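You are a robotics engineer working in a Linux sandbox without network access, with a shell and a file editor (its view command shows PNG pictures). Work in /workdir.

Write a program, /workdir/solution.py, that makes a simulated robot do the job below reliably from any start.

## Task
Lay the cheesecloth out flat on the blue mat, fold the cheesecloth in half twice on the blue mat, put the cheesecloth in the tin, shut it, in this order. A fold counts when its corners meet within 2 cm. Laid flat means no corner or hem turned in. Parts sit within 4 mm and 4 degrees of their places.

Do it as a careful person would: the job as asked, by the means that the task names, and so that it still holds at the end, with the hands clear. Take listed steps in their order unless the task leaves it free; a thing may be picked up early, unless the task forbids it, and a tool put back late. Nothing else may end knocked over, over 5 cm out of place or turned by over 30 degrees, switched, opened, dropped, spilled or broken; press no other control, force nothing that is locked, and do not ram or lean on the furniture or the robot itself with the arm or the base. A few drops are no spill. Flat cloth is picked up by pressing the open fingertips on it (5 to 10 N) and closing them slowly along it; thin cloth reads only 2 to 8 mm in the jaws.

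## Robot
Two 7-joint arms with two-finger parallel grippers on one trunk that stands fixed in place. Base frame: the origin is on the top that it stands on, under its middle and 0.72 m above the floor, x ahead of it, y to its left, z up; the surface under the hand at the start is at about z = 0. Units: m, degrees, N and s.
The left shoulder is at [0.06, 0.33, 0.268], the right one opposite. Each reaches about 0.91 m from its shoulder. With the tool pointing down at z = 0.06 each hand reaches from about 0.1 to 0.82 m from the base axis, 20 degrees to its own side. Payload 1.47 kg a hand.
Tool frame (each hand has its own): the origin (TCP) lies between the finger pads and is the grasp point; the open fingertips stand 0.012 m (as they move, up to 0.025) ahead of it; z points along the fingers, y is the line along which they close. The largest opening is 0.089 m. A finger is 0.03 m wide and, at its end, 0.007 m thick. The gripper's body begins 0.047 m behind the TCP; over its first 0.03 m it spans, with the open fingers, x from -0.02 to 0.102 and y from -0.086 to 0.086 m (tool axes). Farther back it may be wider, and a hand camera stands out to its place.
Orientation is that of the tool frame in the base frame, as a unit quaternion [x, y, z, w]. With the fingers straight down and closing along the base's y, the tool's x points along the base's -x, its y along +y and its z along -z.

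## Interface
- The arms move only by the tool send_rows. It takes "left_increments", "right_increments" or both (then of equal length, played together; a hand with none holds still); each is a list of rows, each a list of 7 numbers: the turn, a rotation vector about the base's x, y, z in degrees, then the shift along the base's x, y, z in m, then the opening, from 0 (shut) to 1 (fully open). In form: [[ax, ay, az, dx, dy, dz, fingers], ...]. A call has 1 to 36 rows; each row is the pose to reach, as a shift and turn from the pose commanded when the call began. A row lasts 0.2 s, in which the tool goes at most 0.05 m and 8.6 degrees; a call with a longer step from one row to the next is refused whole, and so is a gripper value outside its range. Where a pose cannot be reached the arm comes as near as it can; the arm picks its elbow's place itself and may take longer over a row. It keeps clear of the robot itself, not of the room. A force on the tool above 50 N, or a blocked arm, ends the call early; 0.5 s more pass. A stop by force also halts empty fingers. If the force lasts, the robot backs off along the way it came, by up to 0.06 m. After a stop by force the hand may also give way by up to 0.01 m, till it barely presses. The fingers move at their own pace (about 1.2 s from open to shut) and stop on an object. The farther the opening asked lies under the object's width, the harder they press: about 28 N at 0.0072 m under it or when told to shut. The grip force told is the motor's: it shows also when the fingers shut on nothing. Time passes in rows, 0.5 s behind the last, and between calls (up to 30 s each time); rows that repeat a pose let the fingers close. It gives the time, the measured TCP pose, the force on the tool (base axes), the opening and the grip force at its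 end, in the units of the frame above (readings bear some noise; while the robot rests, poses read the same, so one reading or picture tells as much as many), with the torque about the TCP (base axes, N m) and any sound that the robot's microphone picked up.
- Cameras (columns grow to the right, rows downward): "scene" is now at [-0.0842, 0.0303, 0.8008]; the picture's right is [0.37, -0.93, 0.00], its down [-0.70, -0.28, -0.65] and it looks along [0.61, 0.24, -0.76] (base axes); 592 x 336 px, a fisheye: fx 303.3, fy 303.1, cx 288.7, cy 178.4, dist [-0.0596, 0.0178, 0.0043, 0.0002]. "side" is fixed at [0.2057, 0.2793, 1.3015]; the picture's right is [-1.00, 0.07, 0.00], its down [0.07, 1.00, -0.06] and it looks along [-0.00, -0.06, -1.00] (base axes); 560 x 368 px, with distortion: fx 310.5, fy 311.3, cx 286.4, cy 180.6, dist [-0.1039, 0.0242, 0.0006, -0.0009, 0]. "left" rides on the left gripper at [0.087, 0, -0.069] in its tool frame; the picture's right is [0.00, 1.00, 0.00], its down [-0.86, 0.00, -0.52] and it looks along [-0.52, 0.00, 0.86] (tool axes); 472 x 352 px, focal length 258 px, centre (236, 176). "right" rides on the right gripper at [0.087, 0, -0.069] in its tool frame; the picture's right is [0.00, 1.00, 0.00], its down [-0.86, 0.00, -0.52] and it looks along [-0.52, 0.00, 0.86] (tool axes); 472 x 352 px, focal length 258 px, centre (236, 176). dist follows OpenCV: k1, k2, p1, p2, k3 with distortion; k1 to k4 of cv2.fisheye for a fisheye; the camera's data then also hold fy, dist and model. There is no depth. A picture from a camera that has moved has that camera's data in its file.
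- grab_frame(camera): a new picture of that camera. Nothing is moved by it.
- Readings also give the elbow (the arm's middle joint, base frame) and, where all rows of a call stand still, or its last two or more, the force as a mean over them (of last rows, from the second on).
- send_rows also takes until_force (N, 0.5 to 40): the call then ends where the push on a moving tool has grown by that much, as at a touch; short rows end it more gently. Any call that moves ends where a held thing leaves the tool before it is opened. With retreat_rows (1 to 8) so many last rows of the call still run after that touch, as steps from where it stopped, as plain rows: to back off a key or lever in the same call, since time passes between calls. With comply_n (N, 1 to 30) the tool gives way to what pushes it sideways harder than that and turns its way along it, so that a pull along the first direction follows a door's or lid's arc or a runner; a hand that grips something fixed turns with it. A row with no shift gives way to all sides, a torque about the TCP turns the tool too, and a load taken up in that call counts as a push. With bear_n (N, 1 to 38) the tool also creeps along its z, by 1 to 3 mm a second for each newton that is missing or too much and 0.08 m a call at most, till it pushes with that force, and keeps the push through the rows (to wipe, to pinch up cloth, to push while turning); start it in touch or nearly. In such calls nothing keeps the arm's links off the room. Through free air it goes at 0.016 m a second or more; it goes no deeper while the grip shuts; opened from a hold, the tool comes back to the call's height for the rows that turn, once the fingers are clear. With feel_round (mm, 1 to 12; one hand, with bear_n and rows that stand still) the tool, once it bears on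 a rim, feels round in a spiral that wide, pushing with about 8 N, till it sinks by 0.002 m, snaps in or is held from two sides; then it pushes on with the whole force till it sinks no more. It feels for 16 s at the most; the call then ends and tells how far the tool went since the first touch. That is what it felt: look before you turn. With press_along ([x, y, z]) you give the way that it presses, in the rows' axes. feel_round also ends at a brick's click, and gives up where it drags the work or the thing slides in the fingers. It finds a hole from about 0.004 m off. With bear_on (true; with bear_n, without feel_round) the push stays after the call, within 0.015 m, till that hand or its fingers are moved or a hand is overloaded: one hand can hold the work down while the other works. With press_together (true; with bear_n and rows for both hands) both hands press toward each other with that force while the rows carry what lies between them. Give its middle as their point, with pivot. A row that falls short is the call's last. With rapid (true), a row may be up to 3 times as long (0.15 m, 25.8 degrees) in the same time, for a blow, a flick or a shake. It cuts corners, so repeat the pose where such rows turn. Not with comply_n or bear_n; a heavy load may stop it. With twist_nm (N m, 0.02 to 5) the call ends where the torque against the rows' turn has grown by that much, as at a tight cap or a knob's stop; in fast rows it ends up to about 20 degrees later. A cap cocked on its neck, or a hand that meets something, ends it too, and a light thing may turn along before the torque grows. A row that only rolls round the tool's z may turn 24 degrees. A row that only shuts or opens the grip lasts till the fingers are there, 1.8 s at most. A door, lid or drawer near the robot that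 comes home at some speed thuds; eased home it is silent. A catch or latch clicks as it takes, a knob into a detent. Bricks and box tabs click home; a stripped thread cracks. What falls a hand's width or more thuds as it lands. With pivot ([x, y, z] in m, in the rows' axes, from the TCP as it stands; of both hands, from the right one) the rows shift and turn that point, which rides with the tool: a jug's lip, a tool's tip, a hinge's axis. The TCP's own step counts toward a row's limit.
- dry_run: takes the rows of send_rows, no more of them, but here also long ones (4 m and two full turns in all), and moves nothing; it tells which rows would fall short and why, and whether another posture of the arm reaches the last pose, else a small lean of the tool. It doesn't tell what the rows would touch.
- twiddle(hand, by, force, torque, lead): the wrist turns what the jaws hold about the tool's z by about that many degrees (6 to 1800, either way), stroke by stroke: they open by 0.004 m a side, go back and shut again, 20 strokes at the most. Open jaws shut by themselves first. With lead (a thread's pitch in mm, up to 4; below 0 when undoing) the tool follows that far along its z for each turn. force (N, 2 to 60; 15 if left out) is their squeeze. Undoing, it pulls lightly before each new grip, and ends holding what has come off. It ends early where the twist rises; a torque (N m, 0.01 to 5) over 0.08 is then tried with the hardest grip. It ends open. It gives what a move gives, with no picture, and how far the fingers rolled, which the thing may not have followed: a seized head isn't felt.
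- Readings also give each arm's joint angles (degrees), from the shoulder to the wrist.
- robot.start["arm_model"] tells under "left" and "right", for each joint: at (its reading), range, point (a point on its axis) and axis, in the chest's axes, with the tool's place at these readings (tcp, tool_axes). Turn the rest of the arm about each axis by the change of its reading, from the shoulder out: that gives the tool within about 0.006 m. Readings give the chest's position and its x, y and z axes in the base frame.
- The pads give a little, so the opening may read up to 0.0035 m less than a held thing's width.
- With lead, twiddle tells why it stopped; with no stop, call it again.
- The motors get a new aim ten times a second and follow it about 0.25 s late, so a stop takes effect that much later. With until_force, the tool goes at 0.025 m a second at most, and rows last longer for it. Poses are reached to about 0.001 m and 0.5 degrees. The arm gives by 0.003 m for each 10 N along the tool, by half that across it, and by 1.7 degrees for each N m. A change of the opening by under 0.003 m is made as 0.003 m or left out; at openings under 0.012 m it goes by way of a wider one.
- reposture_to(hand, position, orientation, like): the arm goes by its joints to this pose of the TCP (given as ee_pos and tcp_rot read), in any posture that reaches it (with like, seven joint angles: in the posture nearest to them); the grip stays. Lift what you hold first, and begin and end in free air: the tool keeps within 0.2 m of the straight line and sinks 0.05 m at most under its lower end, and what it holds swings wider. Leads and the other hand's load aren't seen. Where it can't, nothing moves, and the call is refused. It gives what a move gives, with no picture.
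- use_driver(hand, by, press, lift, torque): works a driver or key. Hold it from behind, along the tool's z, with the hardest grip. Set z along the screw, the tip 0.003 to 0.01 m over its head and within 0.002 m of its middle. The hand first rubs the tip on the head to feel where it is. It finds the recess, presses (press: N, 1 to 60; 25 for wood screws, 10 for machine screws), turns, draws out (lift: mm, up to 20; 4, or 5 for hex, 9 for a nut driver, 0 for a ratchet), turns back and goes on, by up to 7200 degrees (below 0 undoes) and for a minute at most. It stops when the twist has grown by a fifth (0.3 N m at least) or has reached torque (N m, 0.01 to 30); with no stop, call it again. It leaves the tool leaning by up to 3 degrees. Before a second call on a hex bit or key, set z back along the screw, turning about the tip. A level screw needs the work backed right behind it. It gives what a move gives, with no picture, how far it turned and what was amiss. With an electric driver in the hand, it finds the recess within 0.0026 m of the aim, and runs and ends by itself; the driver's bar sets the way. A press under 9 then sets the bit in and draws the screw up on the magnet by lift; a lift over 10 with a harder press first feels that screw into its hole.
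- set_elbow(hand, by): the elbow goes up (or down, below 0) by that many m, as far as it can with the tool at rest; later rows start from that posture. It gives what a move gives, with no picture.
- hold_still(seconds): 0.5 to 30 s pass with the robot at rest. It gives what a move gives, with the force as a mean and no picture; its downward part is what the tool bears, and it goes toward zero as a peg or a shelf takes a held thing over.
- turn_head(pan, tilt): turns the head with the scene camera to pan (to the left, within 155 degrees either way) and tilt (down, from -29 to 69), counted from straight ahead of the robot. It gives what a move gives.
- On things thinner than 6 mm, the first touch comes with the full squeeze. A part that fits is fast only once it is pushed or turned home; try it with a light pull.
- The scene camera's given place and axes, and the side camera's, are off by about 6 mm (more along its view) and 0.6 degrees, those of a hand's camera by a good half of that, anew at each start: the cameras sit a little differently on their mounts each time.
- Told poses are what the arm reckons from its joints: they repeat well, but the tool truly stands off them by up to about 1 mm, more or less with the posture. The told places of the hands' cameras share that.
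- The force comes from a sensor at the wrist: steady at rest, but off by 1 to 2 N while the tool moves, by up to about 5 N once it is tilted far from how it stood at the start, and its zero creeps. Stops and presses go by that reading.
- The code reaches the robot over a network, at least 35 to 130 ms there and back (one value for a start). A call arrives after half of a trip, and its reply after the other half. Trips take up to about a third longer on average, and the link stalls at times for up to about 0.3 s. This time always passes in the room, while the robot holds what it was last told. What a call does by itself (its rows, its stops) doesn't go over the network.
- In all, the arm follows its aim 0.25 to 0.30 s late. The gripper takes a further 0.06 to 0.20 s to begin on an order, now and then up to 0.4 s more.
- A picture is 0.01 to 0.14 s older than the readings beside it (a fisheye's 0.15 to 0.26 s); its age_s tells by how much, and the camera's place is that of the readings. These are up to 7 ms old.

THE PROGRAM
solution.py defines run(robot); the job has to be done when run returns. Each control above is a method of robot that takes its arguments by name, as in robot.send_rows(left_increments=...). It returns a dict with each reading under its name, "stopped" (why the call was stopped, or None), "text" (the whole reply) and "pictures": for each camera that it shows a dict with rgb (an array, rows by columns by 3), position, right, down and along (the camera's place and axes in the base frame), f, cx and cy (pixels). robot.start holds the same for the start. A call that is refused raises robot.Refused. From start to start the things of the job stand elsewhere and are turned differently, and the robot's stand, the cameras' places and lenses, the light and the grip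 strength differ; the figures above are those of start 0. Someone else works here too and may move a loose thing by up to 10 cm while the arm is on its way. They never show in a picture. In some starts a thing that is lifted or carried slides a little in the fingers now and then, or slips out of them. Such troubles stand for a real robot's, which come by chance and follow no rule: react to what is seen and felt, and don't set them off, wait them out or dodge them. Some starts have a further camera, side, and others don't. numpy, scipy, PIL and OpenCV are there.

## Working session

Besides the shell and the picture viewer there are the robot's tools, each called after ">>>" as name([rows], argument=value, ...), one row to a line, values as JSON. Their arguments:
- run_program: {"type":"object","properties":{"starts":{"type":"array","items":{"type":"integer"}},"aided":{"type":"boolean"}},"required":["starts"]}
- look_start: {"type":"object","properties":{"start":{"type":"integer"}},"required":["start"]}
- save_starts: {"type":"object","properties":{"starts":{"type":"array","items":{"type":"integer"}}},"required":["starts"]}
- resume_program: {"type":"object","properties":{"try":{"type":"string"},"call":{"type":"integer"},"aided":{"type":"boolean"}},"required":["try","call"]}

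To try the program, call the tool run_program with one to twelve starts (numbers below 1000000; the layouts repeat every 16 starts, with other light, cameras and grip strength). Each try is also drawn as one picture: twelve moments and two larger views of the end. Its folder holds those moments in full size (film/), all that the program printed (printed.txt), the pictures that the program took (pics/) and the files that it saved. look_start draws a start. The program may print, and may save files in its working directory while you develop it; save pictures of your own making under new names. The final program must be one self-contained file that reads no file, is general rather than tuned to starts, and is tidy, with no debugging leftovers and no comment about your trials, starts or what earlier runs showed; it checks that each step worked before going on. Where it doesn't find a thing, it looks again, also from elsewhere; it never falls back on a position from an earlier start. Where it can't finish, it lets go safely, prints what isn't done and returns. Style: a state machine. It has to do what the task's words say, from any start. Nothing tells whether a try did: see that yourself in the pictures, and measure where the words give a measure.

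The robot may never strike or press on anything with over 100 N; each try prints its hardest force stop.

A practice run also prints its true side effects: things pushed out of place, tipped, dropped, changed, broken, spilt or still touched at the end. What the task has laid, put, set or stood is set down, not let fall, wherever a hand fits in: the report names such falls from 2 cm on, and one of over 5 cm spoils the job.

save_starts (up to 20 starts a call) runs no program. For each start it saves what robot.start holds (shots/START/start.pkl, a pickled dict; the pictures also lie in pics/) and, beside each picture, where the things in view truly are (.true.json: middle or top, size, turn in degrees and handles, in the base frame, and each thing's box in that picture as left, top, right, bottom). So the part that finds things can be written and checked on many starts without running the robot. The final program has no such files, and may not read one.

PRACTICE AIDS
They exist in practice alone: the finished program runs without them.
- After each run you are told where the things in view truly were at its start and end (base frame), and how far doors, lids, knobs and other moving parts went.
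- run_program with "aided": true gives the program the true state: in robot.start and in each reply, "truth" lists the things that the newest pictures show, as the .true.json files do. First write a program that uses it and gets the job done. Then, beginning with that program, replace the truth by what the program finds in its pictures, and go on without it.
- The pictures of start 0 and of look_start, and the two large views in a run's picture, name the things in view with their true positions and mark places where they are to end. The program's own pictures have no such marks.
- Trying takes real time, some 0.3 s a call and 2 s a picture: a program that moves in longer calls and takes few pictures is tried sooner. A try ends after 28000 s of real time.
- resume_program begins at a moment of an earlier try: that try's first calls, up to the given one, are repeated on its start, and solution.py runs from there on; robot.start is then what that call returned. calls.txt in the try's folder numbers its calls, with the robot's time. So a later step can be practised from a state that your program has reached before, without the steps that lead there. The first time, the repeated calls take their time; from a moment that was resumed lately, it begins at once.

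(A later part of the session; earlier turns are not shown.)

```bash
cd /workdir; sed -n 520,760p src/d_job.py; echo ------; cat src/z_dev.py; echo -----; cat src/x23.py; echo ----; cat dev/res2.sh; cat dev/ed.py; nproc
```

```text
        flap = (STRIP_TAKE + 0.001 + curled) * along
        body.go('left', body.eased('left', [*(far + 0.2 * along), 0.1], -180))
        down = fingers.scoop({'left': Spot(far, along, -180, 90), 'right': Spot(near, along, 0, 90)}, {'right': 14 * ahead})
        fingers.check_layers(down, along, SCOOP, -along)
        start, beside = down['left'].tips[:2], (down['right'].tips - down['left'].tips)[:2] @ ahead * ahead

        def at(place, z, left_pitch, right_pitch, opening=0.0):
            """Both hands, with the left one's right fingertip at the place."""
            poses = {'left': Pose.tips_at([*place, z], down['left'].yaw, left_pitch * along - 4 * ahead),
                     'right': Pose.tips_at([*(place + beside), z + 0.005 + 0.011 * opening], down['right'].yaw, right_pitch * along + 13 * ahead)}
            return {h: pose.moved(pose.rot.apply([0, -SIDES[h] * opening * JAW / 2, 0])) for h, pose in poses.items()}

        self.stage, self.cloth_at, self.loose_end = FOLDED_TWICE, target - 0.075 * along - 0.06 * ahead, target
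        landing = target - flap
        fingers.carry(at((start + landing) / 2, 0.095, -10, 8), at(landing - 0.05 * along, 0.078, -12, 12), speed=0.1)
        cloth = scene.cloth('left', scene.camera('left'))
        with suppress(Setback):
            seen = cloth.by_corner(target, along, ahead, 0.019) if cloth else target
            target = seen if length(seen - target) < 0.02 else target
        landing, openings = target - flap, np.array([0.12, 0.24, 0.36, 0.45, 0.45])
        fingers.carry(at(landing - 0.01 * along, 0.04, -8, 14), at(landing, 0.014, 0, 15), speed=0.08, wait=1)
        body.play({h: [at(landing, 0.014, 9 * o, 15 + 11 * o, o)[h] for o in openings] for h in HANDS}, dict.fromkeys(HANDS, openings))
        body.play(body.route(at(target + 0.012 * along, 0.012, 4, 22, 0.45), 0.04, 38))
        body.play(body.route(at(target + 0.006 * along, 0.06, 0, 22, 0.45), 0.2, 38))
        body.move({'right': body.pose('right').moved([0, -0.25, 0.04])}, may_lean=True)
        return self.flatten

    def flatten(self):
        """Strokes out the pleat that the grip has left at the loose corners."""
        self.body.park('right')
        cloth = self.see_cloth('left', self.cloth_at, 0.28, [-180])
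        out = unit(wrap(cloth.box().yaw, 90) + 45)
        if cloth.box().length < 0.2:
            self.fingers.smooth(cloth.tip_toward(out), out)
        return self.assess

    # ---- the tin

    def stow(self):
        """Takes the packet by its four loose corners, so that none can shift, and lays it down along the tin's diagonal."""
        body, fingers, scene, box = self.body, self.fingers, self.scene, self.cloth.box()
        self.tin = scene.find_tin(self.tin)
        out = unit(wrap(box.yaw, 90) + 45)
        down = fingers.gather(box, out, self.cloth.rim(box.corner_toward(out), out))
        fingers.check_layers(down, -out, GATHER)
        here, self.loose_end = down['left'], None
        fingers.carry({'left': body.eased('left', [*(here.tips[:2] - out * 0.1), 0.245], here.yaw)}, speed=0.1)

        def over_tin(offset, z, lean=-10):
            way, yaw = unit(self.tin.yaw + 45), here.yaw + wrap(self.tin.yaw + 45 - heading(out))
            return {'left': body.eased('left', [*(self.tin.middle + way * offset), z], yaw, lean=lean * way, spare=0.4)}

        for offset in (-0.04, -0.08, 0.0, -0.04):
            fingers.carry(over_tin(offset, 0.265, 15), speed=0.12, wait=1)
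            last, self.tin = self.tin, scene.follow_tin(scene.camera('left'), self.tin) or self.tin
            if self.tin is not last and length(self.tin.middle - last.middle) < 0.01:
                break
        else:
            raise Setback('the tin is not in sight')
        fingers.carry(over_tin(-0.095, 0.257), speed=0.12, wait=3)
        fingers.carry(*(over_tin(*step) for step in ((-0.095, 0.202), (-0.06, 0.152), (0.018, 0.075), (0.06, 0.04), (0.074, 0.014))), speed=0.08)
        fingers.release(['left'], GATHER.opening)
        self.stage = STOWED
        body.withdraw(['left'])
        return self.settle

    def see_stowed(self):
        scene = self.scene
        self.tin = scene.find_tin(self.tin)
        cloth = scene.cloth_in_tin(scene.camera('left'), self.tin)
        box = cloth and cloth.box()
        if not cloth or cloth.area < 0.8 * box.length * box.width or box.width < CLOTH_SIDE / 2 - 0.025 or cloth.crease() > 0.05:
            self.stage = HEAP
            raise Setback('the packet does not lie folded in the tin')
        return cloth

    def settle(self):
        """Strokes out the pleat that the grip has left in the packet's corner."""
        for _ in range(2):
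            cloth, diagonal = self.see_stowed(), unit(self.tin.yaw + 45)
            self.fingers.smooth(cloth.tip_toward(diagonal), diagonal)
        return self.check_stowed

    def check_stowed(self):
        self.see_stowed()
        return self.take_lid

    def fetch_back(self):
        """Brings a cloth that lies badly in or on the tin back to the table."""
        body, fingers, scene = self.body, self.fingers, self.scene
        self.stage = HEAP
        body.park('right')
        tin = self.tin = scene.find_tin(self.tin)
        cloth = scene.cloth_in_tin(scene.camera('left'), tin)
        if cloth is None:
            raise Setback('the cloth is not in sight')
        place = tin.middle + np.clip(cloth.middle - tin.middle, -0.04, 0.04)
        if not fingers.pinch({'left': Spot(place, unit(tin.yaw + 90), -180, 0)}):
            raise Setback('the cloth was missed')
        self.cloth_at = np.array([scene.edge_x - 0.17, scene.mat_low[1] + 0.05])
        fingers.carry(*({'left': body.eased('left', p, -180)} for p in ([*place, 0.33], [*self.cloth_at, 0.33], [*self.cloth_at, 0.03])))
        fingers.let_go(['left'])
        return self.assess

    def take_lid(self):
        """Feels down to the lid astride its handle and grips that."""
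        body, scene = self.body, self.scene
        lid = self.lid = scene.find_lid(self.lid)
        yaw = -155 + wrap(lid.yaw + 155, 180)
        pose = body.eased('left', [*lid.middle, lid.top], yaw, unit(yaw), spare=0.1)
        body.hover({'left': pose}, 0.45, 0.06)
        bars = scene.bars(scene.shelf_view(scene.camera('left'), lid.top + 0.02))
        if not any(abs(cross(bar.middle - lid.middle, unit(lid.yaw))) < 0.006 and length(bar.middle - lid.middle) < 0.02 for bar in bars):
            raise Setback('the lid is not where it was')
        body.move({'left': pose.moved(0.012 * UP)}, speed=0.1)
        if not body.move({'left': pose.moved(-0.016 * UP)}, speed=0.02, until_force=4):
            raise Setback('the lid was not felt')
        body.move({'left': body.pose('left').moved(0.005 * UP)})
        body.set_grips({'left': 0.0})
        if not 0.006 < body.gap('left') < 0.02:
            body.set_grips({'left': 0.45})
            raise Setback('the handle was missed')
        self.lid_hold = body.pose('left').tips[2] - (lid.top if self.covers(lid) else LID_TOP), pose.lean @ unit(yaw)
        if self.covers(lid):
            raise Setback('the lid has to be put on anew')
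        self.lid_place = replace(lid, yaw=yaw)
        return self.shut

    def covers(self, lid):
        return self.lid_place is not None and length(lid.middle - self.tin.middle) < TIN_SIDE - 0.02

    def lid_pose(self, middle, yaw, top):
        """The pose that has the held lid level at that place."""
        above, lean = self.lid_hold
        return Pose.tips_at([*middle, top + above], yaw, unit(yaw) * lean)

    def carry_lid(self, middle, yaw, top):
        """Takes the lid over the tin's rim to a place and lowers it till it touches; tells whether it got as low as it should."""
        body, here, high = self.body, self.body.pose('left'), LID_SHUT + 0.035
        between = (here.tips[:2] + middle) / 2 + [0, 0.12 * length(here.tips[:2] - middle)]
        body.move({'left': [self.lid_pose(here.tips[:2], here.yaw, high), self.lid_pose(between, (here.yaw + yaw) / 2, high),
                            self.lid_pose(middle, yaw, high), self.lid_pose(middle, yaw, top + 0.024)]}, speed=0.12)
        if body.gap('left') < 0.006:
            raise Setback('the lid has slipped out')
        body.move({'left': self.lid_pose(middle, yaw, top - 0.008)}, speed=0.02, until_force=6)
        return body.pose('left').tips[2] - self.lid_hold[0] < top + 0.005

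    def let_lid_go(self):
        self.body.set_grips({'left': 0.45})
        self.lid_hold = None
        self.body.withdraw(['left'])

    def shut(self):
        body, tin = self.body, self.tin
        yaw = (-90 if body.pose('left').yaw > -200 else -270) + tin.yaw
        if not self.carry_lid(tin.middle, yaw, LID_SHUT):
            raise Setback('the lid does not go down over the rim')
        self.lid = replace(self.lid, middle=tin.middle)
        self.let_lid_go()
        return self.check_shut

    def check_shut(self):
        lid = self.lid = self.scene.find_lid(self.lid)
        if not self.covers(lid):
            return self.check_stowed
        if length(lid.middle - self.tin.middle) > 0.005 or abs(wrap(lid.yaw - self.tin.yaw, 90)) > 3 or lid.top > LID_SHUT + 0.007:
            return self.take_lid
        self.stage = SHUT
        print('The cloth lies folded in the shut tin.')
        return None

    # ---- setbacks

    def free_hands(self):
        """Sets down what the hands hold and lifts them clear."""
        body, fingers = self.body, self.fingers
        holding = [hand for hand in HANDS if body.holds(hand)]
        for hand in HANDS:
            if hand not in holding and (body.pose(hand).tips[2] < 0.12 or body.close_together()):
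                body.withdraw([hand])
        if self.lid_hold:
            if holding:
                self.carry_lid(self.lid_place.middle, self.lid_place.yaw, LID_TOP)
                self.lid = self.lid_place
            self.let_lid_go()
        elif holding:
            for hand in set(HANDS) - set(holding):
                if body.pose(hand).tips[2] > 0.05:
                    body.park(hand)
            here = {hand: body.pose(hand) for hand in holding}
            middle = np.mean([pose.tips for pose in here.values()], axis=0)
            low = middle[2] < 0.04 and middle[0] < self.scene.edge_x and middle[1] < self.scene.mat_high[1]
            place = middle[:2] if low else np.array([self.scene.edge_x - 0.16, np.clip(middle[1], -0.1, self.scene.mat_low[1] + 0.15)])
            heights = [0.015] if low else [max(middle[2], 0.2), 0.03]
            body.move({h: [body.eased(h, [*(p.tips[:2] - middle[:2] + place), z], p.yaw, lean=p.lean * body.close_together())
                           for z in heights] for h, p in here.items()},
                      may_lean=True)
            self.cloth_at = place
            fingers.let_go(holding)

    def free_hands_plainly(self):
        """The last resort, which no limit of the arms' postures bars: over the table, down to a touch, open, and up."""
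        body = self.body
        for hand in HANDS:
            if body.holds(hand):
                here = body.pose(hand)
                over = here.moved([min(0, self.scene.edge_x - 0.1 - here.tips[0]), 0, 0])
                body.play(body.route({hand: [over, over.moved((0.015 - here.tips[2]) * UP)]}, 0.1, 38), until_force=6)
                body.set_grips({hand: 0.45})
        self.lid_hold = None
        body.play(body.route({h: body.pose(h).moved(max(0, 0.15 - body.pose(h).tips[2]) * UP) for h in HANDS}, 0.15, 38))

    def clear(self):
        try:
            self.free_hands()
        except Setback as setback:
            print(f'free_hands: {setback}')
            self.free_hands_plainly()

    def recover(self):
        self.clear()
        if not self.surveyed:
            return self.survey
        return self.assess if self.stage < STOWED else self.check_shut

    def give_up(self):
        print('Not done: ' + ', '.join(STEPS[self.stage:]))
        with suppress(Setback):
            self.clear()
        return None


def run(robot):
    Job(robot).run()
------


import time, pickle, os, traceback, builtins, re, functools
np.set_printoptions(precision=4, suppress=True, linewidth=200)
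T0 = time.time()
def log(*a):
    with open('log.txt', 'a') as F: builtins.print(*a, file=F)
def print(*a):
    log('PRINT', *a); builtins.print(*a)
def start_no(): return int(re.search(r'start(\d+)', os.getcwd()).group(1))
def truth(body, name, key=None):
    for t in body.now.get('truth') or []:
        if t['name'] == name and (key is None or key in t): return t
STATE = ['']
_call = Body.call
_n = [0]
def call(self, control, **a):
    t = self.now['time']
    r = _call(self, control, **a)
    extra = [l[:200] for l in r['text'].split('\n') if l and not l.startswith(('time', 'left_', 'right_', 'chest', 'head', 'right joints', 'left joints', 'taken', 'hardest', 'stops so'))]
    who = '<'.join(f.name for f in traceback.extract_stack()[-2:-8:-1] if f.name not in ('play', '<module>', 'wrapped', 'run'))
    with open('moves.txt', 'a') as F:
        builtins.print(f"{self.now['time']:.1f} +{self.now['time']-t:.1f} {control} {who}", *[f"| {h[0]} {self.pose(h).tips} {self.pose(h).yaw:.0f} {self.pose(h).lean.round(0)} g{self.gap(h)*1e3:.1f} J{np.array(self.joints(h)).round(0).astype(int).tolist()} F{self.now[h+'_ft_force']}" for h in HANDS if h + '_increments' in a or a.get('hand') == h], *extra, file=F)
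    if extra and control != 'dry_run' and 'as much as was asked' not in str(extra): log(f"{self.now['time']:.1f} note", extra)
    if control == 'grab_frame':
        _n[0] += 1
        job = JOB[0]
        extra = dict(mount=job.scene.mount.get(a['camera']), wood=job.scene.wood.get(a['camera']), edge_x=job.scene.edge_x, mat=(job.scene.mat_low, job.scene.mat_high))
        pickle.dump((r['pictures'][a['camera']], {k: v for k, v in self.now.items() if k not in ('pictures', 'arm_model')}, extra), open(f"p{_n[0]:03d}_{STATE[0]}_{a['camera']}.pkl", 'wb'))
        c = truth(self, 'cheesecloth') or {}
        l, t = truth(self, 'tin lid') or {}, truth(self, 'tin', 'centre') or {}
        if STATE[0] in ('take_lid', 'shut', 'check_shut') or 'lid' in STATE[0]: log(f"{self.now['time']:.1f} pic {_n[0]} {STATE[0]} lid {l.get('centre')} {l.get('yaw')} {l.get('tilt')} tin {t.get('centre')} {t.get('yaw')}")
        elif STATE[0] != 'survey': log(f"{self.now['time']:.1f} pic {_n[0]} {STATE[0]} own {c.get('own_corners')} open {c.get('lies_open')} top {c.get('top_z')}")
    return r
Body.call = call
JOB = [None]
Corner.__repr__ = lambda s: f'C({s.tip} ang {s.angle:.0f} out {heading(s.out):.0f} run {s.runs[0]*1e3:.0f},{s.runs[1]*1e3:.0f} sc {s.score:.2f})'
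Box.__repr__ = lambda s: f'B({s.middle} yaw {s.yaw:.1f} {s.length:.4f} x {s.width:.4f} top {s.top:.4f})'
def hook(cls, name, before=None, after=None):
    f = getattr(cls, name)
    @functools.wraps(f)
    def wrapped(self, *a, **k):
        if before: before(self, *a)
        r = f(self, *a, **k)
        if after: after(self, r, *a)
        return r
    setattr(cls, name, wrapped)
def snap(tag, cam):
    s = STATE[0]; STATE[0] = tag; JOB[0].body.picture(cam); STATE[0] = s
for _name in ('survey assess take_heap draw_out take_trailing_corner halve take_side_corner lay mend fold_once fold_twice flatten stow settle check_stowed fetch_back take_lid shut check_shut recover give_up').split():
    def _b(self, _name=_name): STATE[0] = _name; log(f"{self.body.now['time']:.1f} == {_name} (stage {self.stage}; call {len(open('moves.txt').readlines()) if os.path.exists('moves.txt') else 0})")
    if hasattr(Job, _name): hook(Job, _name, _b)
def _cloth(self, c, *a):
    if c is None: return log('     no cloth')
    b = c.box(); y = wrap(b.yaw, 90); tips = np.array([c.tip_toward(unit(y + t)) for t in (135, -135, -45, 45)])
    log(f'     {b} fill {c.area/b.length/b.width:.3f} sight {c.in_sight.mean():.2f} sides {np.linalg.norm(tips - np.roll(tips, 1, 0), axis=1).round(3)}')
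    if JOB[0].stage == HEAP:
        for x in c.corners[:3]: log('    ', x)
hook(Scene, 'cloth', after=_cloth); hook(Scene, 'cloth_in_tin', after=_cloth)
hook(Scene, 'calibrate', after=lambda s, r, h, *a: log('     calib', h, r, (s.mount[h][:3] * 1e3).round(1), np.degrees(s.mount[h][3:]).round(2), 'wood', round(s.wood[h], 3), 'edge', s.edge_x))
hook(Scene, 'spot_tin', after=lambda s, r, *a: log('     tin', r)); hook(Scene, 'spot_lid', after=lambda s, r, *a: log('     lid', r))
hook(Fingers, 'stretch', after=lambda s, r, *a: log(f'     span {r:.3f}'))
hook(Fingers, 'pinch', after=lambda s, r, spots: log('     pinch', {h: s.body.gap(h) for h in spots}))
hook(Fingers, 'scoop', after=lambda s, r, *a: [log('     scoop', s.body.gap(h), h, p.tips) for h, p in r.items()])
hook(Body, 'apart', after=lambda s, r, rows: (lambda m: m < 0.05 and log(f'     room {m:.3f}'))(min(l.room_to(r_) for l, r_ in zip(*(rows.get(h, [s.pose(h)] * len(next(iter(rows.values())))) for h in HANDS)))))
hook(Job, '__init__', after=lambda s, r, *a: (JOB.__setitem__(0, s), setup(s)))
_run = run
def run(robot):
    try: _run(robot)
    except Exception: log(traceback.format_exc()); print(traceback.format_exc()[-400:])
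    print(STATE, round(time.time() - T0))
-----
exec(open('/workdir/src/z_exp.py').read())
N = start_no()
def setup(job):
    rec = job.recover
    def recover():
        return None if time.time() - T0 > (500 if job.stage < FOLDED_ONCE else 1100) else rec()
    job.recover = recover
    job.take_lid = lambda: None
hook(Job, 'fold_twice', before=lambda s: own('strip'))
hook(Fingers, 'smooth', before=lambda s, *a: own('presmooth'), after=lambda s, r, *a: own('smoothed'))
hook(Fingers, 'scoop', after=lambda s, r, *a: own('scoop'))
hook(Fingers, 'check_layers', after=lambda s, r, *a: own('lifted'))
hook(Fingers, 'release', before=lambda s, *a: STATE[0] in ('stow',) and own('held'))
hook(Job, 'check_stowed', before=lambda s: own('stowed'))
hook(Cloth, 'crease', after=lambda s, r, *a: log(f'     crease {r:.3f} blunt {length(s.bluntest()[1]):.3f}'))
----
for d in "$@"; do echo "=== $d"; grep -E "^RES|^PRINT [a-z_]+:" $d/log.txt | sed -E -e 's/hand \[[^]]*\] \[(0\.[0-9]+) +(-?0\.[0-9]+) +[^]]*\]/@\1,\2/' -e 's/ -?[0-9.]+ \[[^]]*\]$//' -e 's/^RES //' -e 's/, /,/g' -e 's/ g (0\.0[0-9]{2})[0-9]* .*/ g\1/' | awk '/^smoothed/{s=$0} !(/^presmooth/ && p=="smoothed" && n++>0) && !/^stowed/ {print} {p=$1}' | cut -c1-130; done
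def sub(f, a, b):
    s=open(f).read(); assert s.count(a)==1,(a,s.count(a)); open(f,'w').write(s.replace(a,b))
A,B,C,D='/workdir/src/a_geo.py','/workdir/src/b_body.py','/workdir/src/c_see.py','/workdir/src/d_job.py'
2
```

```bash
cd /workdir; cat src/z_exp.py; sh dev/res2.sh runs/052_*; ls runs | tail -30
```

```text
exec(open('/workdir/src/z_resume.py').read())
RUN = int(os.environ.get('RUNV') or re.search(r'/(\d+)_start', os.getcwd()).group(1))
def setup(job): pass
def own(tag, pic=False):
    job = JOB[0]
    if pic: snap(tag, 'left')
    c = np.array(truth(job.body, 'cheesecloth')['own_corners']); p = job.body.pose('left').tips
    D = c[:, None] - c
    log('RES', tag, 'hand', p.round(3), c[0], ((c[1:] - c[0]) * 1e3).round().astype(int).tolist(), '2D %.0f 3D %.0f' % (np.linalg.norm(D[..., :2], axis=2).max() * 1e3, np.linalg.norm(D, axis=2).max() * 1e3), 'g', job.body.gap('left'), job.body.gap('right'), job.body.now['left_ft_force'][2], job.body.now['left_ft_torque'])
=== runs/052_start270
strip @0.428,0.273 [[4,-2,1],[5,-295,5],[-1,-298,0]] 2D 298 3D 298 g0.088
scoop @0.434,0.267 [[4,-2,1],[2,-244,10],[-9,-243,4]] 2D 244 3D 244 g0.004
lifted @0.434,0.267 [[4,-2,1],[-1,-198,70],[-11,-196,64]] 2D 198 3D 210 g0.003
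presmooth @0.433,0.275 [[3,0,1],[4,-2,14],[1,-4,17]] 2D 4 3D 17 g0.088
smoothed @0.449,0.291 [[4,-1,1],[5,0,8],[8,-5,16]] 2D 9 3D 19 g0.040
lifted @0.408,0.25 [[9,12,14],[9,12,30],[-11,-11,35]] 2D 30 3D 38 g0.006
held @0.456,0.544 [[9,14,11],[11,16,27],[-6,-8,37]] 2D 29 3D 38 g0.006
presmooth @0.469,0.545 [[0,22,4],[1,24,12],[-3,-7,28]] 2D 31 3D 38 g0.088
smoothed @0.477,0.578 [[1,1,1],[2,2,7],[2,-19,18]] 2D 21 3D 26 g0.040
presmooth @0.477,0.578 [[1,1,1],[2,2,7],[2,-19,18]] 2D 21 3D 26 g0.088
smoothed @0.485,0.586 [[1,1,2],[2,1,6],[3,-16,17]] 2D 17 3D 24 g0.040
=== runs/052_start271
strip @0.422,0.387 [[9,-2,4],[12,-299,2],[7,-297,0]] 2D 299 3D 299 g0.088
scoop @0.427,0.382 [[9,-2,4],[9,-247,10],[2,-246,2]] 2D 247 3D 247 g0.004
lifted @0.427,0.382 [[9,-2,4],[5,-201,72],[-1,-200,63]] 2D 201 3D 214 g0.003
presmooth @0.427,0.381 [[9,-3,3],[9,-6,15],[-2,-21,16]] 2D 21 3D 26 g0.088
smoothed @0.431,0.382 [[8,-3,3],[9,-2,12],[-1,-15,13]] 2D 16 3D 20 g0.040
lifted @0.402,0.347 [[1,4,1],[2,3,20],[-16,-16,28]] 2D 26 3D 38 g0.005
held @0.413,0.652 [[2,4,0],[5,6,19],[-11,-12,32]] 2D 24 3D 38 g0.005
presmooth @0.407,0.659 [[9,-3,6],[6,6,18],[7,-18,30]] 2D 24 3D 36 g0.088
smoothed @0.409,0.661 [[5,4,1],[10,6,4],[9,-13,8]] 2D 19 3D 19 g0.040
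presmooth @0.409,0.661 [[5,4,1],[10,6,4],[9,-13,8]] 2D 19 3D 19 g0.088
smoothed @0.412,0.663 [[6,6,2],[11,8,4],[11,-11,7]] 2D 19 3D 19 g0.039
=== runs/052_start272
strip @0.422,0.325 [[6,2,1],[9,-295,0],[-2,-299,0]] 2D 301 3D 301 g0.088
scoop @0.429,0.317 [[6,2,1],[3,-242,11],[-9,-241,5]] 2D 244 3D 244 g0.004
lifted @0.429,0.317 [[6,2,1],[0,-196,72],[-12,-195,66]] 2D 198 3D 210 g0.003
presmooth @0.432,0.313 [[6,1,2],[-2,2,16],[-11,1,16]] 2D 17 3D 22 g0.088
smoothed @0.433,0.312 [[6,1,2],[-1,4,13],[-10,4,13]] 2D 16 3D 20 g0.040
lifted @0.397,0.277 [[5,2,-1],[-4,-6,25],[-11,-12,26]] 2D 21 3D 34 g0.004
held @0.458,0.597 [[4,2,-2],[-2,-3,25],[-9,-10,27]] 2D 18 3D 34 g0.004
presmooth @0.474,0.596 [[-7,10,0],[-9,10,19],[-15,1,25]] 2D 15 3D 29 g0.088
smoothed @0.481,0.601 [[-7,11,0],[-11,13,14],[-15,10,16]] 2D 18 3D 24 g0.040
presmooth @0.481,0.601 [[-7,11,0],[-11,13,14],[-15,10,16]] 2D 18 3D 24 g0.088
smoothed @0.49,0.612 [[-7,11,-1],[-11,13,11],[-12,11,13]] 2D 17 3D 21 g0.041
=== runs/052_start273
strip @0.389,0.38 [[1,-1,2],[5,-295,6],[-1,-297,0]] 2D 297 3D 297 g0.088
scoop @0.397,0.374 [[0,-1,2],[-1,-244,10],[-12,-243,2]] 2D 244 3D 244 g0.006
lifted @0.397,0.374 [[0,-1,2],[-4,-199,72],[-15,-197,64]] 2D 199 3D 212 g0.003
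presmooth @0.397,0.371 [[1,-1,1],[1,0,12],[-4,-11,16]] 2D 12 3D 20 g0.088
smoothed @0.402,0.374 [[1,-2,1],[0,1,10],[-3,-8,14]] 2D 9 3D 16 g0.040
lifted @0.362,0.335 [[7,7,18],[6,10,23],[0,1,28]] 2D 12 3D 28 g0.006
held @0.36,0.647 [[8,9,17],[8,13,21],[3,4,28]] 2D 15 3D 28 g0.006
presmooth @0.374,0.65 [[1,-1,2],[2,5,7],[-2,-2,14]] 2D 8 3D 14 g0.088
smoothed @0.376,0.656 [[1,-1,2],[5,2,3],[5,-5,4]] 2D 7 3D 8 g0.040
presmooth @0.376,0.656 [[1,-1,2],[5,2,3],[5,-5,4]] 2D 7 3D 8 g0.088
smoothed @0.377,0.657 [[0,1,2],[4,3,3],[4,-4,4]] 2D 7 3D 7 g0.041
=== runs/052_start274
strip @0.42,0.39 [[9,-4,1],[13,-300,1],[7,-299,0]] 2D 300 3D 300 g0.088
scoop @0.426,0.384 [[9,-4,1],[8,-246,4],[3,-246,1]] 2D 246 3D 246 g0.007
lifted @0.426,0.384 [[9,-4,1],[6,-201,69],[0,-200,63]] 2D 201 3D 213 g0.003
presmooth @0.427,0.381 [[9,-4,2],[9,-4,17],[3,-19,15]] 2D 19 3D 24 g0.088
smoothed @0.431,0.383 [[9,-4,1],[9,-1,11],[8,-15,10]] 2D 17 3D 20 g0.040
lifted @0.401,0.346 [[4,2,3],[4,2,20],[-6,-8,20]] 2D 14 3D 22 g0.004
held @0.407,0.648 [[4,3,2],[6,5,19],[-2,-6,21]] 2D 14 3D 22 g0.003
presmooth @0.416,0.648 [[1,3,6],[-3,13,20],[-4,-1,29]] 2D 14 3D 29 g0.088
smoothed @0.426,0.654 [[-5,13,2],[-7,18,10],[-8,3,19]] 2D 19 3D 22 g0.040
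presmooth @0.426,0.654 [[-5,13,2],[-7,18,10],[-8,3,19]] 2D 19 3D 22 g0.088
smoothed @0.433,0.664 [[-6,12,1],[-8,17,10],[-7,5,15]] 2D 19 3D 21 g0.040
=== runs/052_start275
PRINT assess: the cloth does not lie as it should
=== runs/052_start276
strip @0.429,0.37 [[4,3,1],[5,-295,0],[-4,-297,0]] 2D 300 3D 300 g0.088
scoop @0.435,0.364 [[5,3,1],[3,-242,9],[-7,-242,1]] 2D 245 3D 245 g0.005
lifted @0.435,0.364 [[5,3,1],[0,-197,70],[-9,-195,62]] 2D 200 3D 212 g0.003
presmooth @0.436,0.362 [[4,3,2],[3,0,15],[-1,-10,15]] 2D 14 3D 19 g0.088
smoothed @0.441,0.366 [[4,3,2],[4,2,13],[2,-5,10]] 2D 8 3D 14 g0.041
lifted @0.409,0.335 [[3,1,-3],[-4,-7,23],[-16,-18,27]] 2D 27 3D 40 g0.004
held @0.464,0.653 [[3,0,-3],[-1,-4,24],[-11,-15,31]] 2D 21 3D 40 g0.004
presmooth @0.477,0.64 [[-3,9,1],[-9,7,26],[-16,1,37]] 2D 16 3D 40 g0.088
smoothed @0.483,0.649 [[1,9,0],[-8,23,9],[-2,7,16]] 2D 24 3D 26 g0.040
presmooth @0.483,0.649 [[1,9,0],[-8,23,9],[-2,7,16]] 2D 24 3D 26 g0.088
smoothed @0.488,0.653 [[2,9,0],[-5,25,4],[2,12,6]] 2D 25 3D 26 g0.040
=== runs/052_start278
strip @0.423,0.329 [[9,-4,0],[11,-299,1],[6,-298,0]] 2D 299 3D 299 g0.088
scoop @0.429,0.323 [[8,-4,0],[9,-244,9],[1,-243,1]] 2D 244 3D 244 g0.003
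lifted @0.429,0.323 [[8,-4,0],[6,-199,70],[-2,-198,62]] 2D 199 3D 211 g0.003
presmooth @0.429,0.324 [[8,-4,0],[9,-8,18],[5,-26,16]] 2D 26 3D 31 g0.088
smoothed @0.43,0.324 [[9,-3,0],[11,-3,13],[9,-23,12]] 2D 25 3D 27 g0.040
lifted @0.396,0.281 [[5,7,6],[-4,-10,35],[0,-5,23]] 2D 19 3D 37 g0.007
held @0.455,0.594 [[6,8,4],[1,-6,36],[3,-3,23]] 2D 15 3D 37 g0.007
presmooth @0.461,0.611 [[0,4,0],[2,-4,22],[3,-14,15]] 2D 18 3D 24 g0.088
smoothed @0.468,0.619 [[0,6,1],[2,0,17],[3,-13,13]] 2D 19 3D 23 g0.040
presmooth @0.468,0.619 [[0,6,1],[2,0,17],[3,-13,13]] 2D 19 3D 23 g0.088
smoothed @0.475,0.627 [[0,6,1],[1,2,16],[4,-11,11]] 2D 17 3D 20 g0.040
=== runs/052_start279
strip @0.426,0.383 [[5,-3,1],[7,-296,1],[3,-299,0]] 2D 299 3D 299 g0.088
scoop @0.43,0.378 [[5,-3,1],[4,-245,10],[0,-243,2]] 2D 245 3D 245 g0.004
lifted @0.43,0.378 [[5,-3,1],[1,-200,71],[-3,-198,63]] 2D 200 3D 212 g0.003
presmooth @0.431,0.378 [[5,-3,1],[-2,-2,14],[-3,-17,14]] 2D 17 3D 22 g0.088
smoothed @0.435,0.38 [[5,-2,1],[-1,0,13],[-2,-14,11]] 2D 14 3D 18 g0.040
lifted @0.407,0.345 [[1,3,5],[-7,-9,23],[-9,-12,22]] 2D 18 3D 27 g0.006
held @0.415,0.651 [[2,5,4],[-4,-5,24],[-6,-9,25]] 2D 16 3D 27 g0.006
presmooth @0.423,0.649 [[2,2,1],[-6,4,17],[-5,-5,13]] 2D 10 3D 18 g0.088
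smoothed @0.434,0.686 [[-1,4,1],[-10,7,9],[9,-37,60]] 2D 48 3D 73 g0.039
presmooth @0.432,0.69 [[0,3,2],[-7,3,12],[20,-20,31]] 2D 35 3D 42 g0.088
smoothed @0.442,0.698 [[1,2,2],[-6,4,11],[18,-31,23]] 2D 42 3D 44 g0.041
=== runs/052_start281
strip @0.425,0.325 [[7,-4,6],[7,-297,0],[1,-299,0]] 2D 299 3D 299 g0.088
scoop @0.429,0.319 [[7,-5,6],[6,-247,10],[-3,-246,2]] 2D 247 3D 247 g0.003
lifted @0.429,0.319 [[7,-5,6],[4,-201,71],[-6,-200,63]] 2D 201 3D 213 g0.003
presmooth @0.432,0.316 [[6,-3,5],[6,-10,20],[-2,-20,17]] 2D 20 3D 26 g0.088
smoothed @0.435,0.317 [[7,-2,4],[6,-7,16],[2,-14,11]] 2D 14 3D 18 g0.040
lifted @0.404,0.28 [[0,0,20],[-4,-6,34],[-9,-12,25]] 2D 15 3D 35 g0.004
held @0.459,0.599 [[3,2,20],[1,-2,34],[-5,-10,27]] 2D 14 3D 34 g0.004
presmooth @0.457,0.6 [[11,3,6],[13,4,18],[10,-9,16]] 2D 14 3D 23 g0.088
smoothed @0.454,0.607 [[23,2,0],[22,5,10],[21,-8,6]] 2D 23 3D 25 g0.041
presmooth @0.454,0.607 [[23,2,0],[22,5,10],[21,-8,6]] 2D 23 3D 25 g0.088
smoothed @0.464,0.633 [[24,6,0],[23,9,10],[23,-15,94]] 2D 27 3D 98 g0.041
=== runs/052_start283
PRINT assess: the cloth does not lie as it should
=== runs/052_start284
strip @0.377,0.384 [[13,-4,1],[17,-300,2],[8,-299,0]] 2D 300 3D 300 g0.088
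scoop @0.382,0.378 [[13,-4,2],[15,-246,8],[3,-246,1]] 2D 246 3D 247 g0.006
lifted @0.382,0.378 [[13,-4,1],[11,-201,70],[-1,-200,62]] 2D 201 3D 213 g0.003
presmooth @0.382,0.377 [[13,-4,0],[17,-7,17],[8,-27,15]] 2D 28 3D 32 g0.088
smoothed @0.388,0.38 [[13,-3,0],[18,-2,10],[11,-22,11]] 2D 25 3D 27 g0.040
lifted @0.357,0.334 [[15,10,15],[16,11,32],[2,-2,30]] 2D 19 3D 37 g0.006
held @0.352,0.643 [[16,12,11],[19,14,27],[5,1,30]] 2D 24 3D 36 g0.006
presmooth @0.357,0.64 [[14,15,11],[16,20,22],[13,-4,21]] 2D 26 3D 34 g0.088
smoothed @0.38,0.65 [[1,23,0],[5,26,8],[8,6,10]] 2D 26 3D 28 g0.040
presmooth @0.38,0.65 [[1,23,0],[5,26,8],[8,6,10]] 2D 26 3D 28 g0.088
smoothed @0.38,0.655 [[2,21,2],[5,25,8],[7,3,12]] 2D 25 3D 27 g0.040
050_start246
050_start247
050_start249
050_start252
050_start253
050_start254
051_start256
051_start257
051_start258
051_start259
051_start260
051_start261
051_start262
051_start263
051_start264
051_start266
051_start268
051_start269
052_start270
052_start271
052_start272
052_start273
052_start274
052_start275
052_start276
052_start278
052_start279
052_start281
052_start283
052_start284
```

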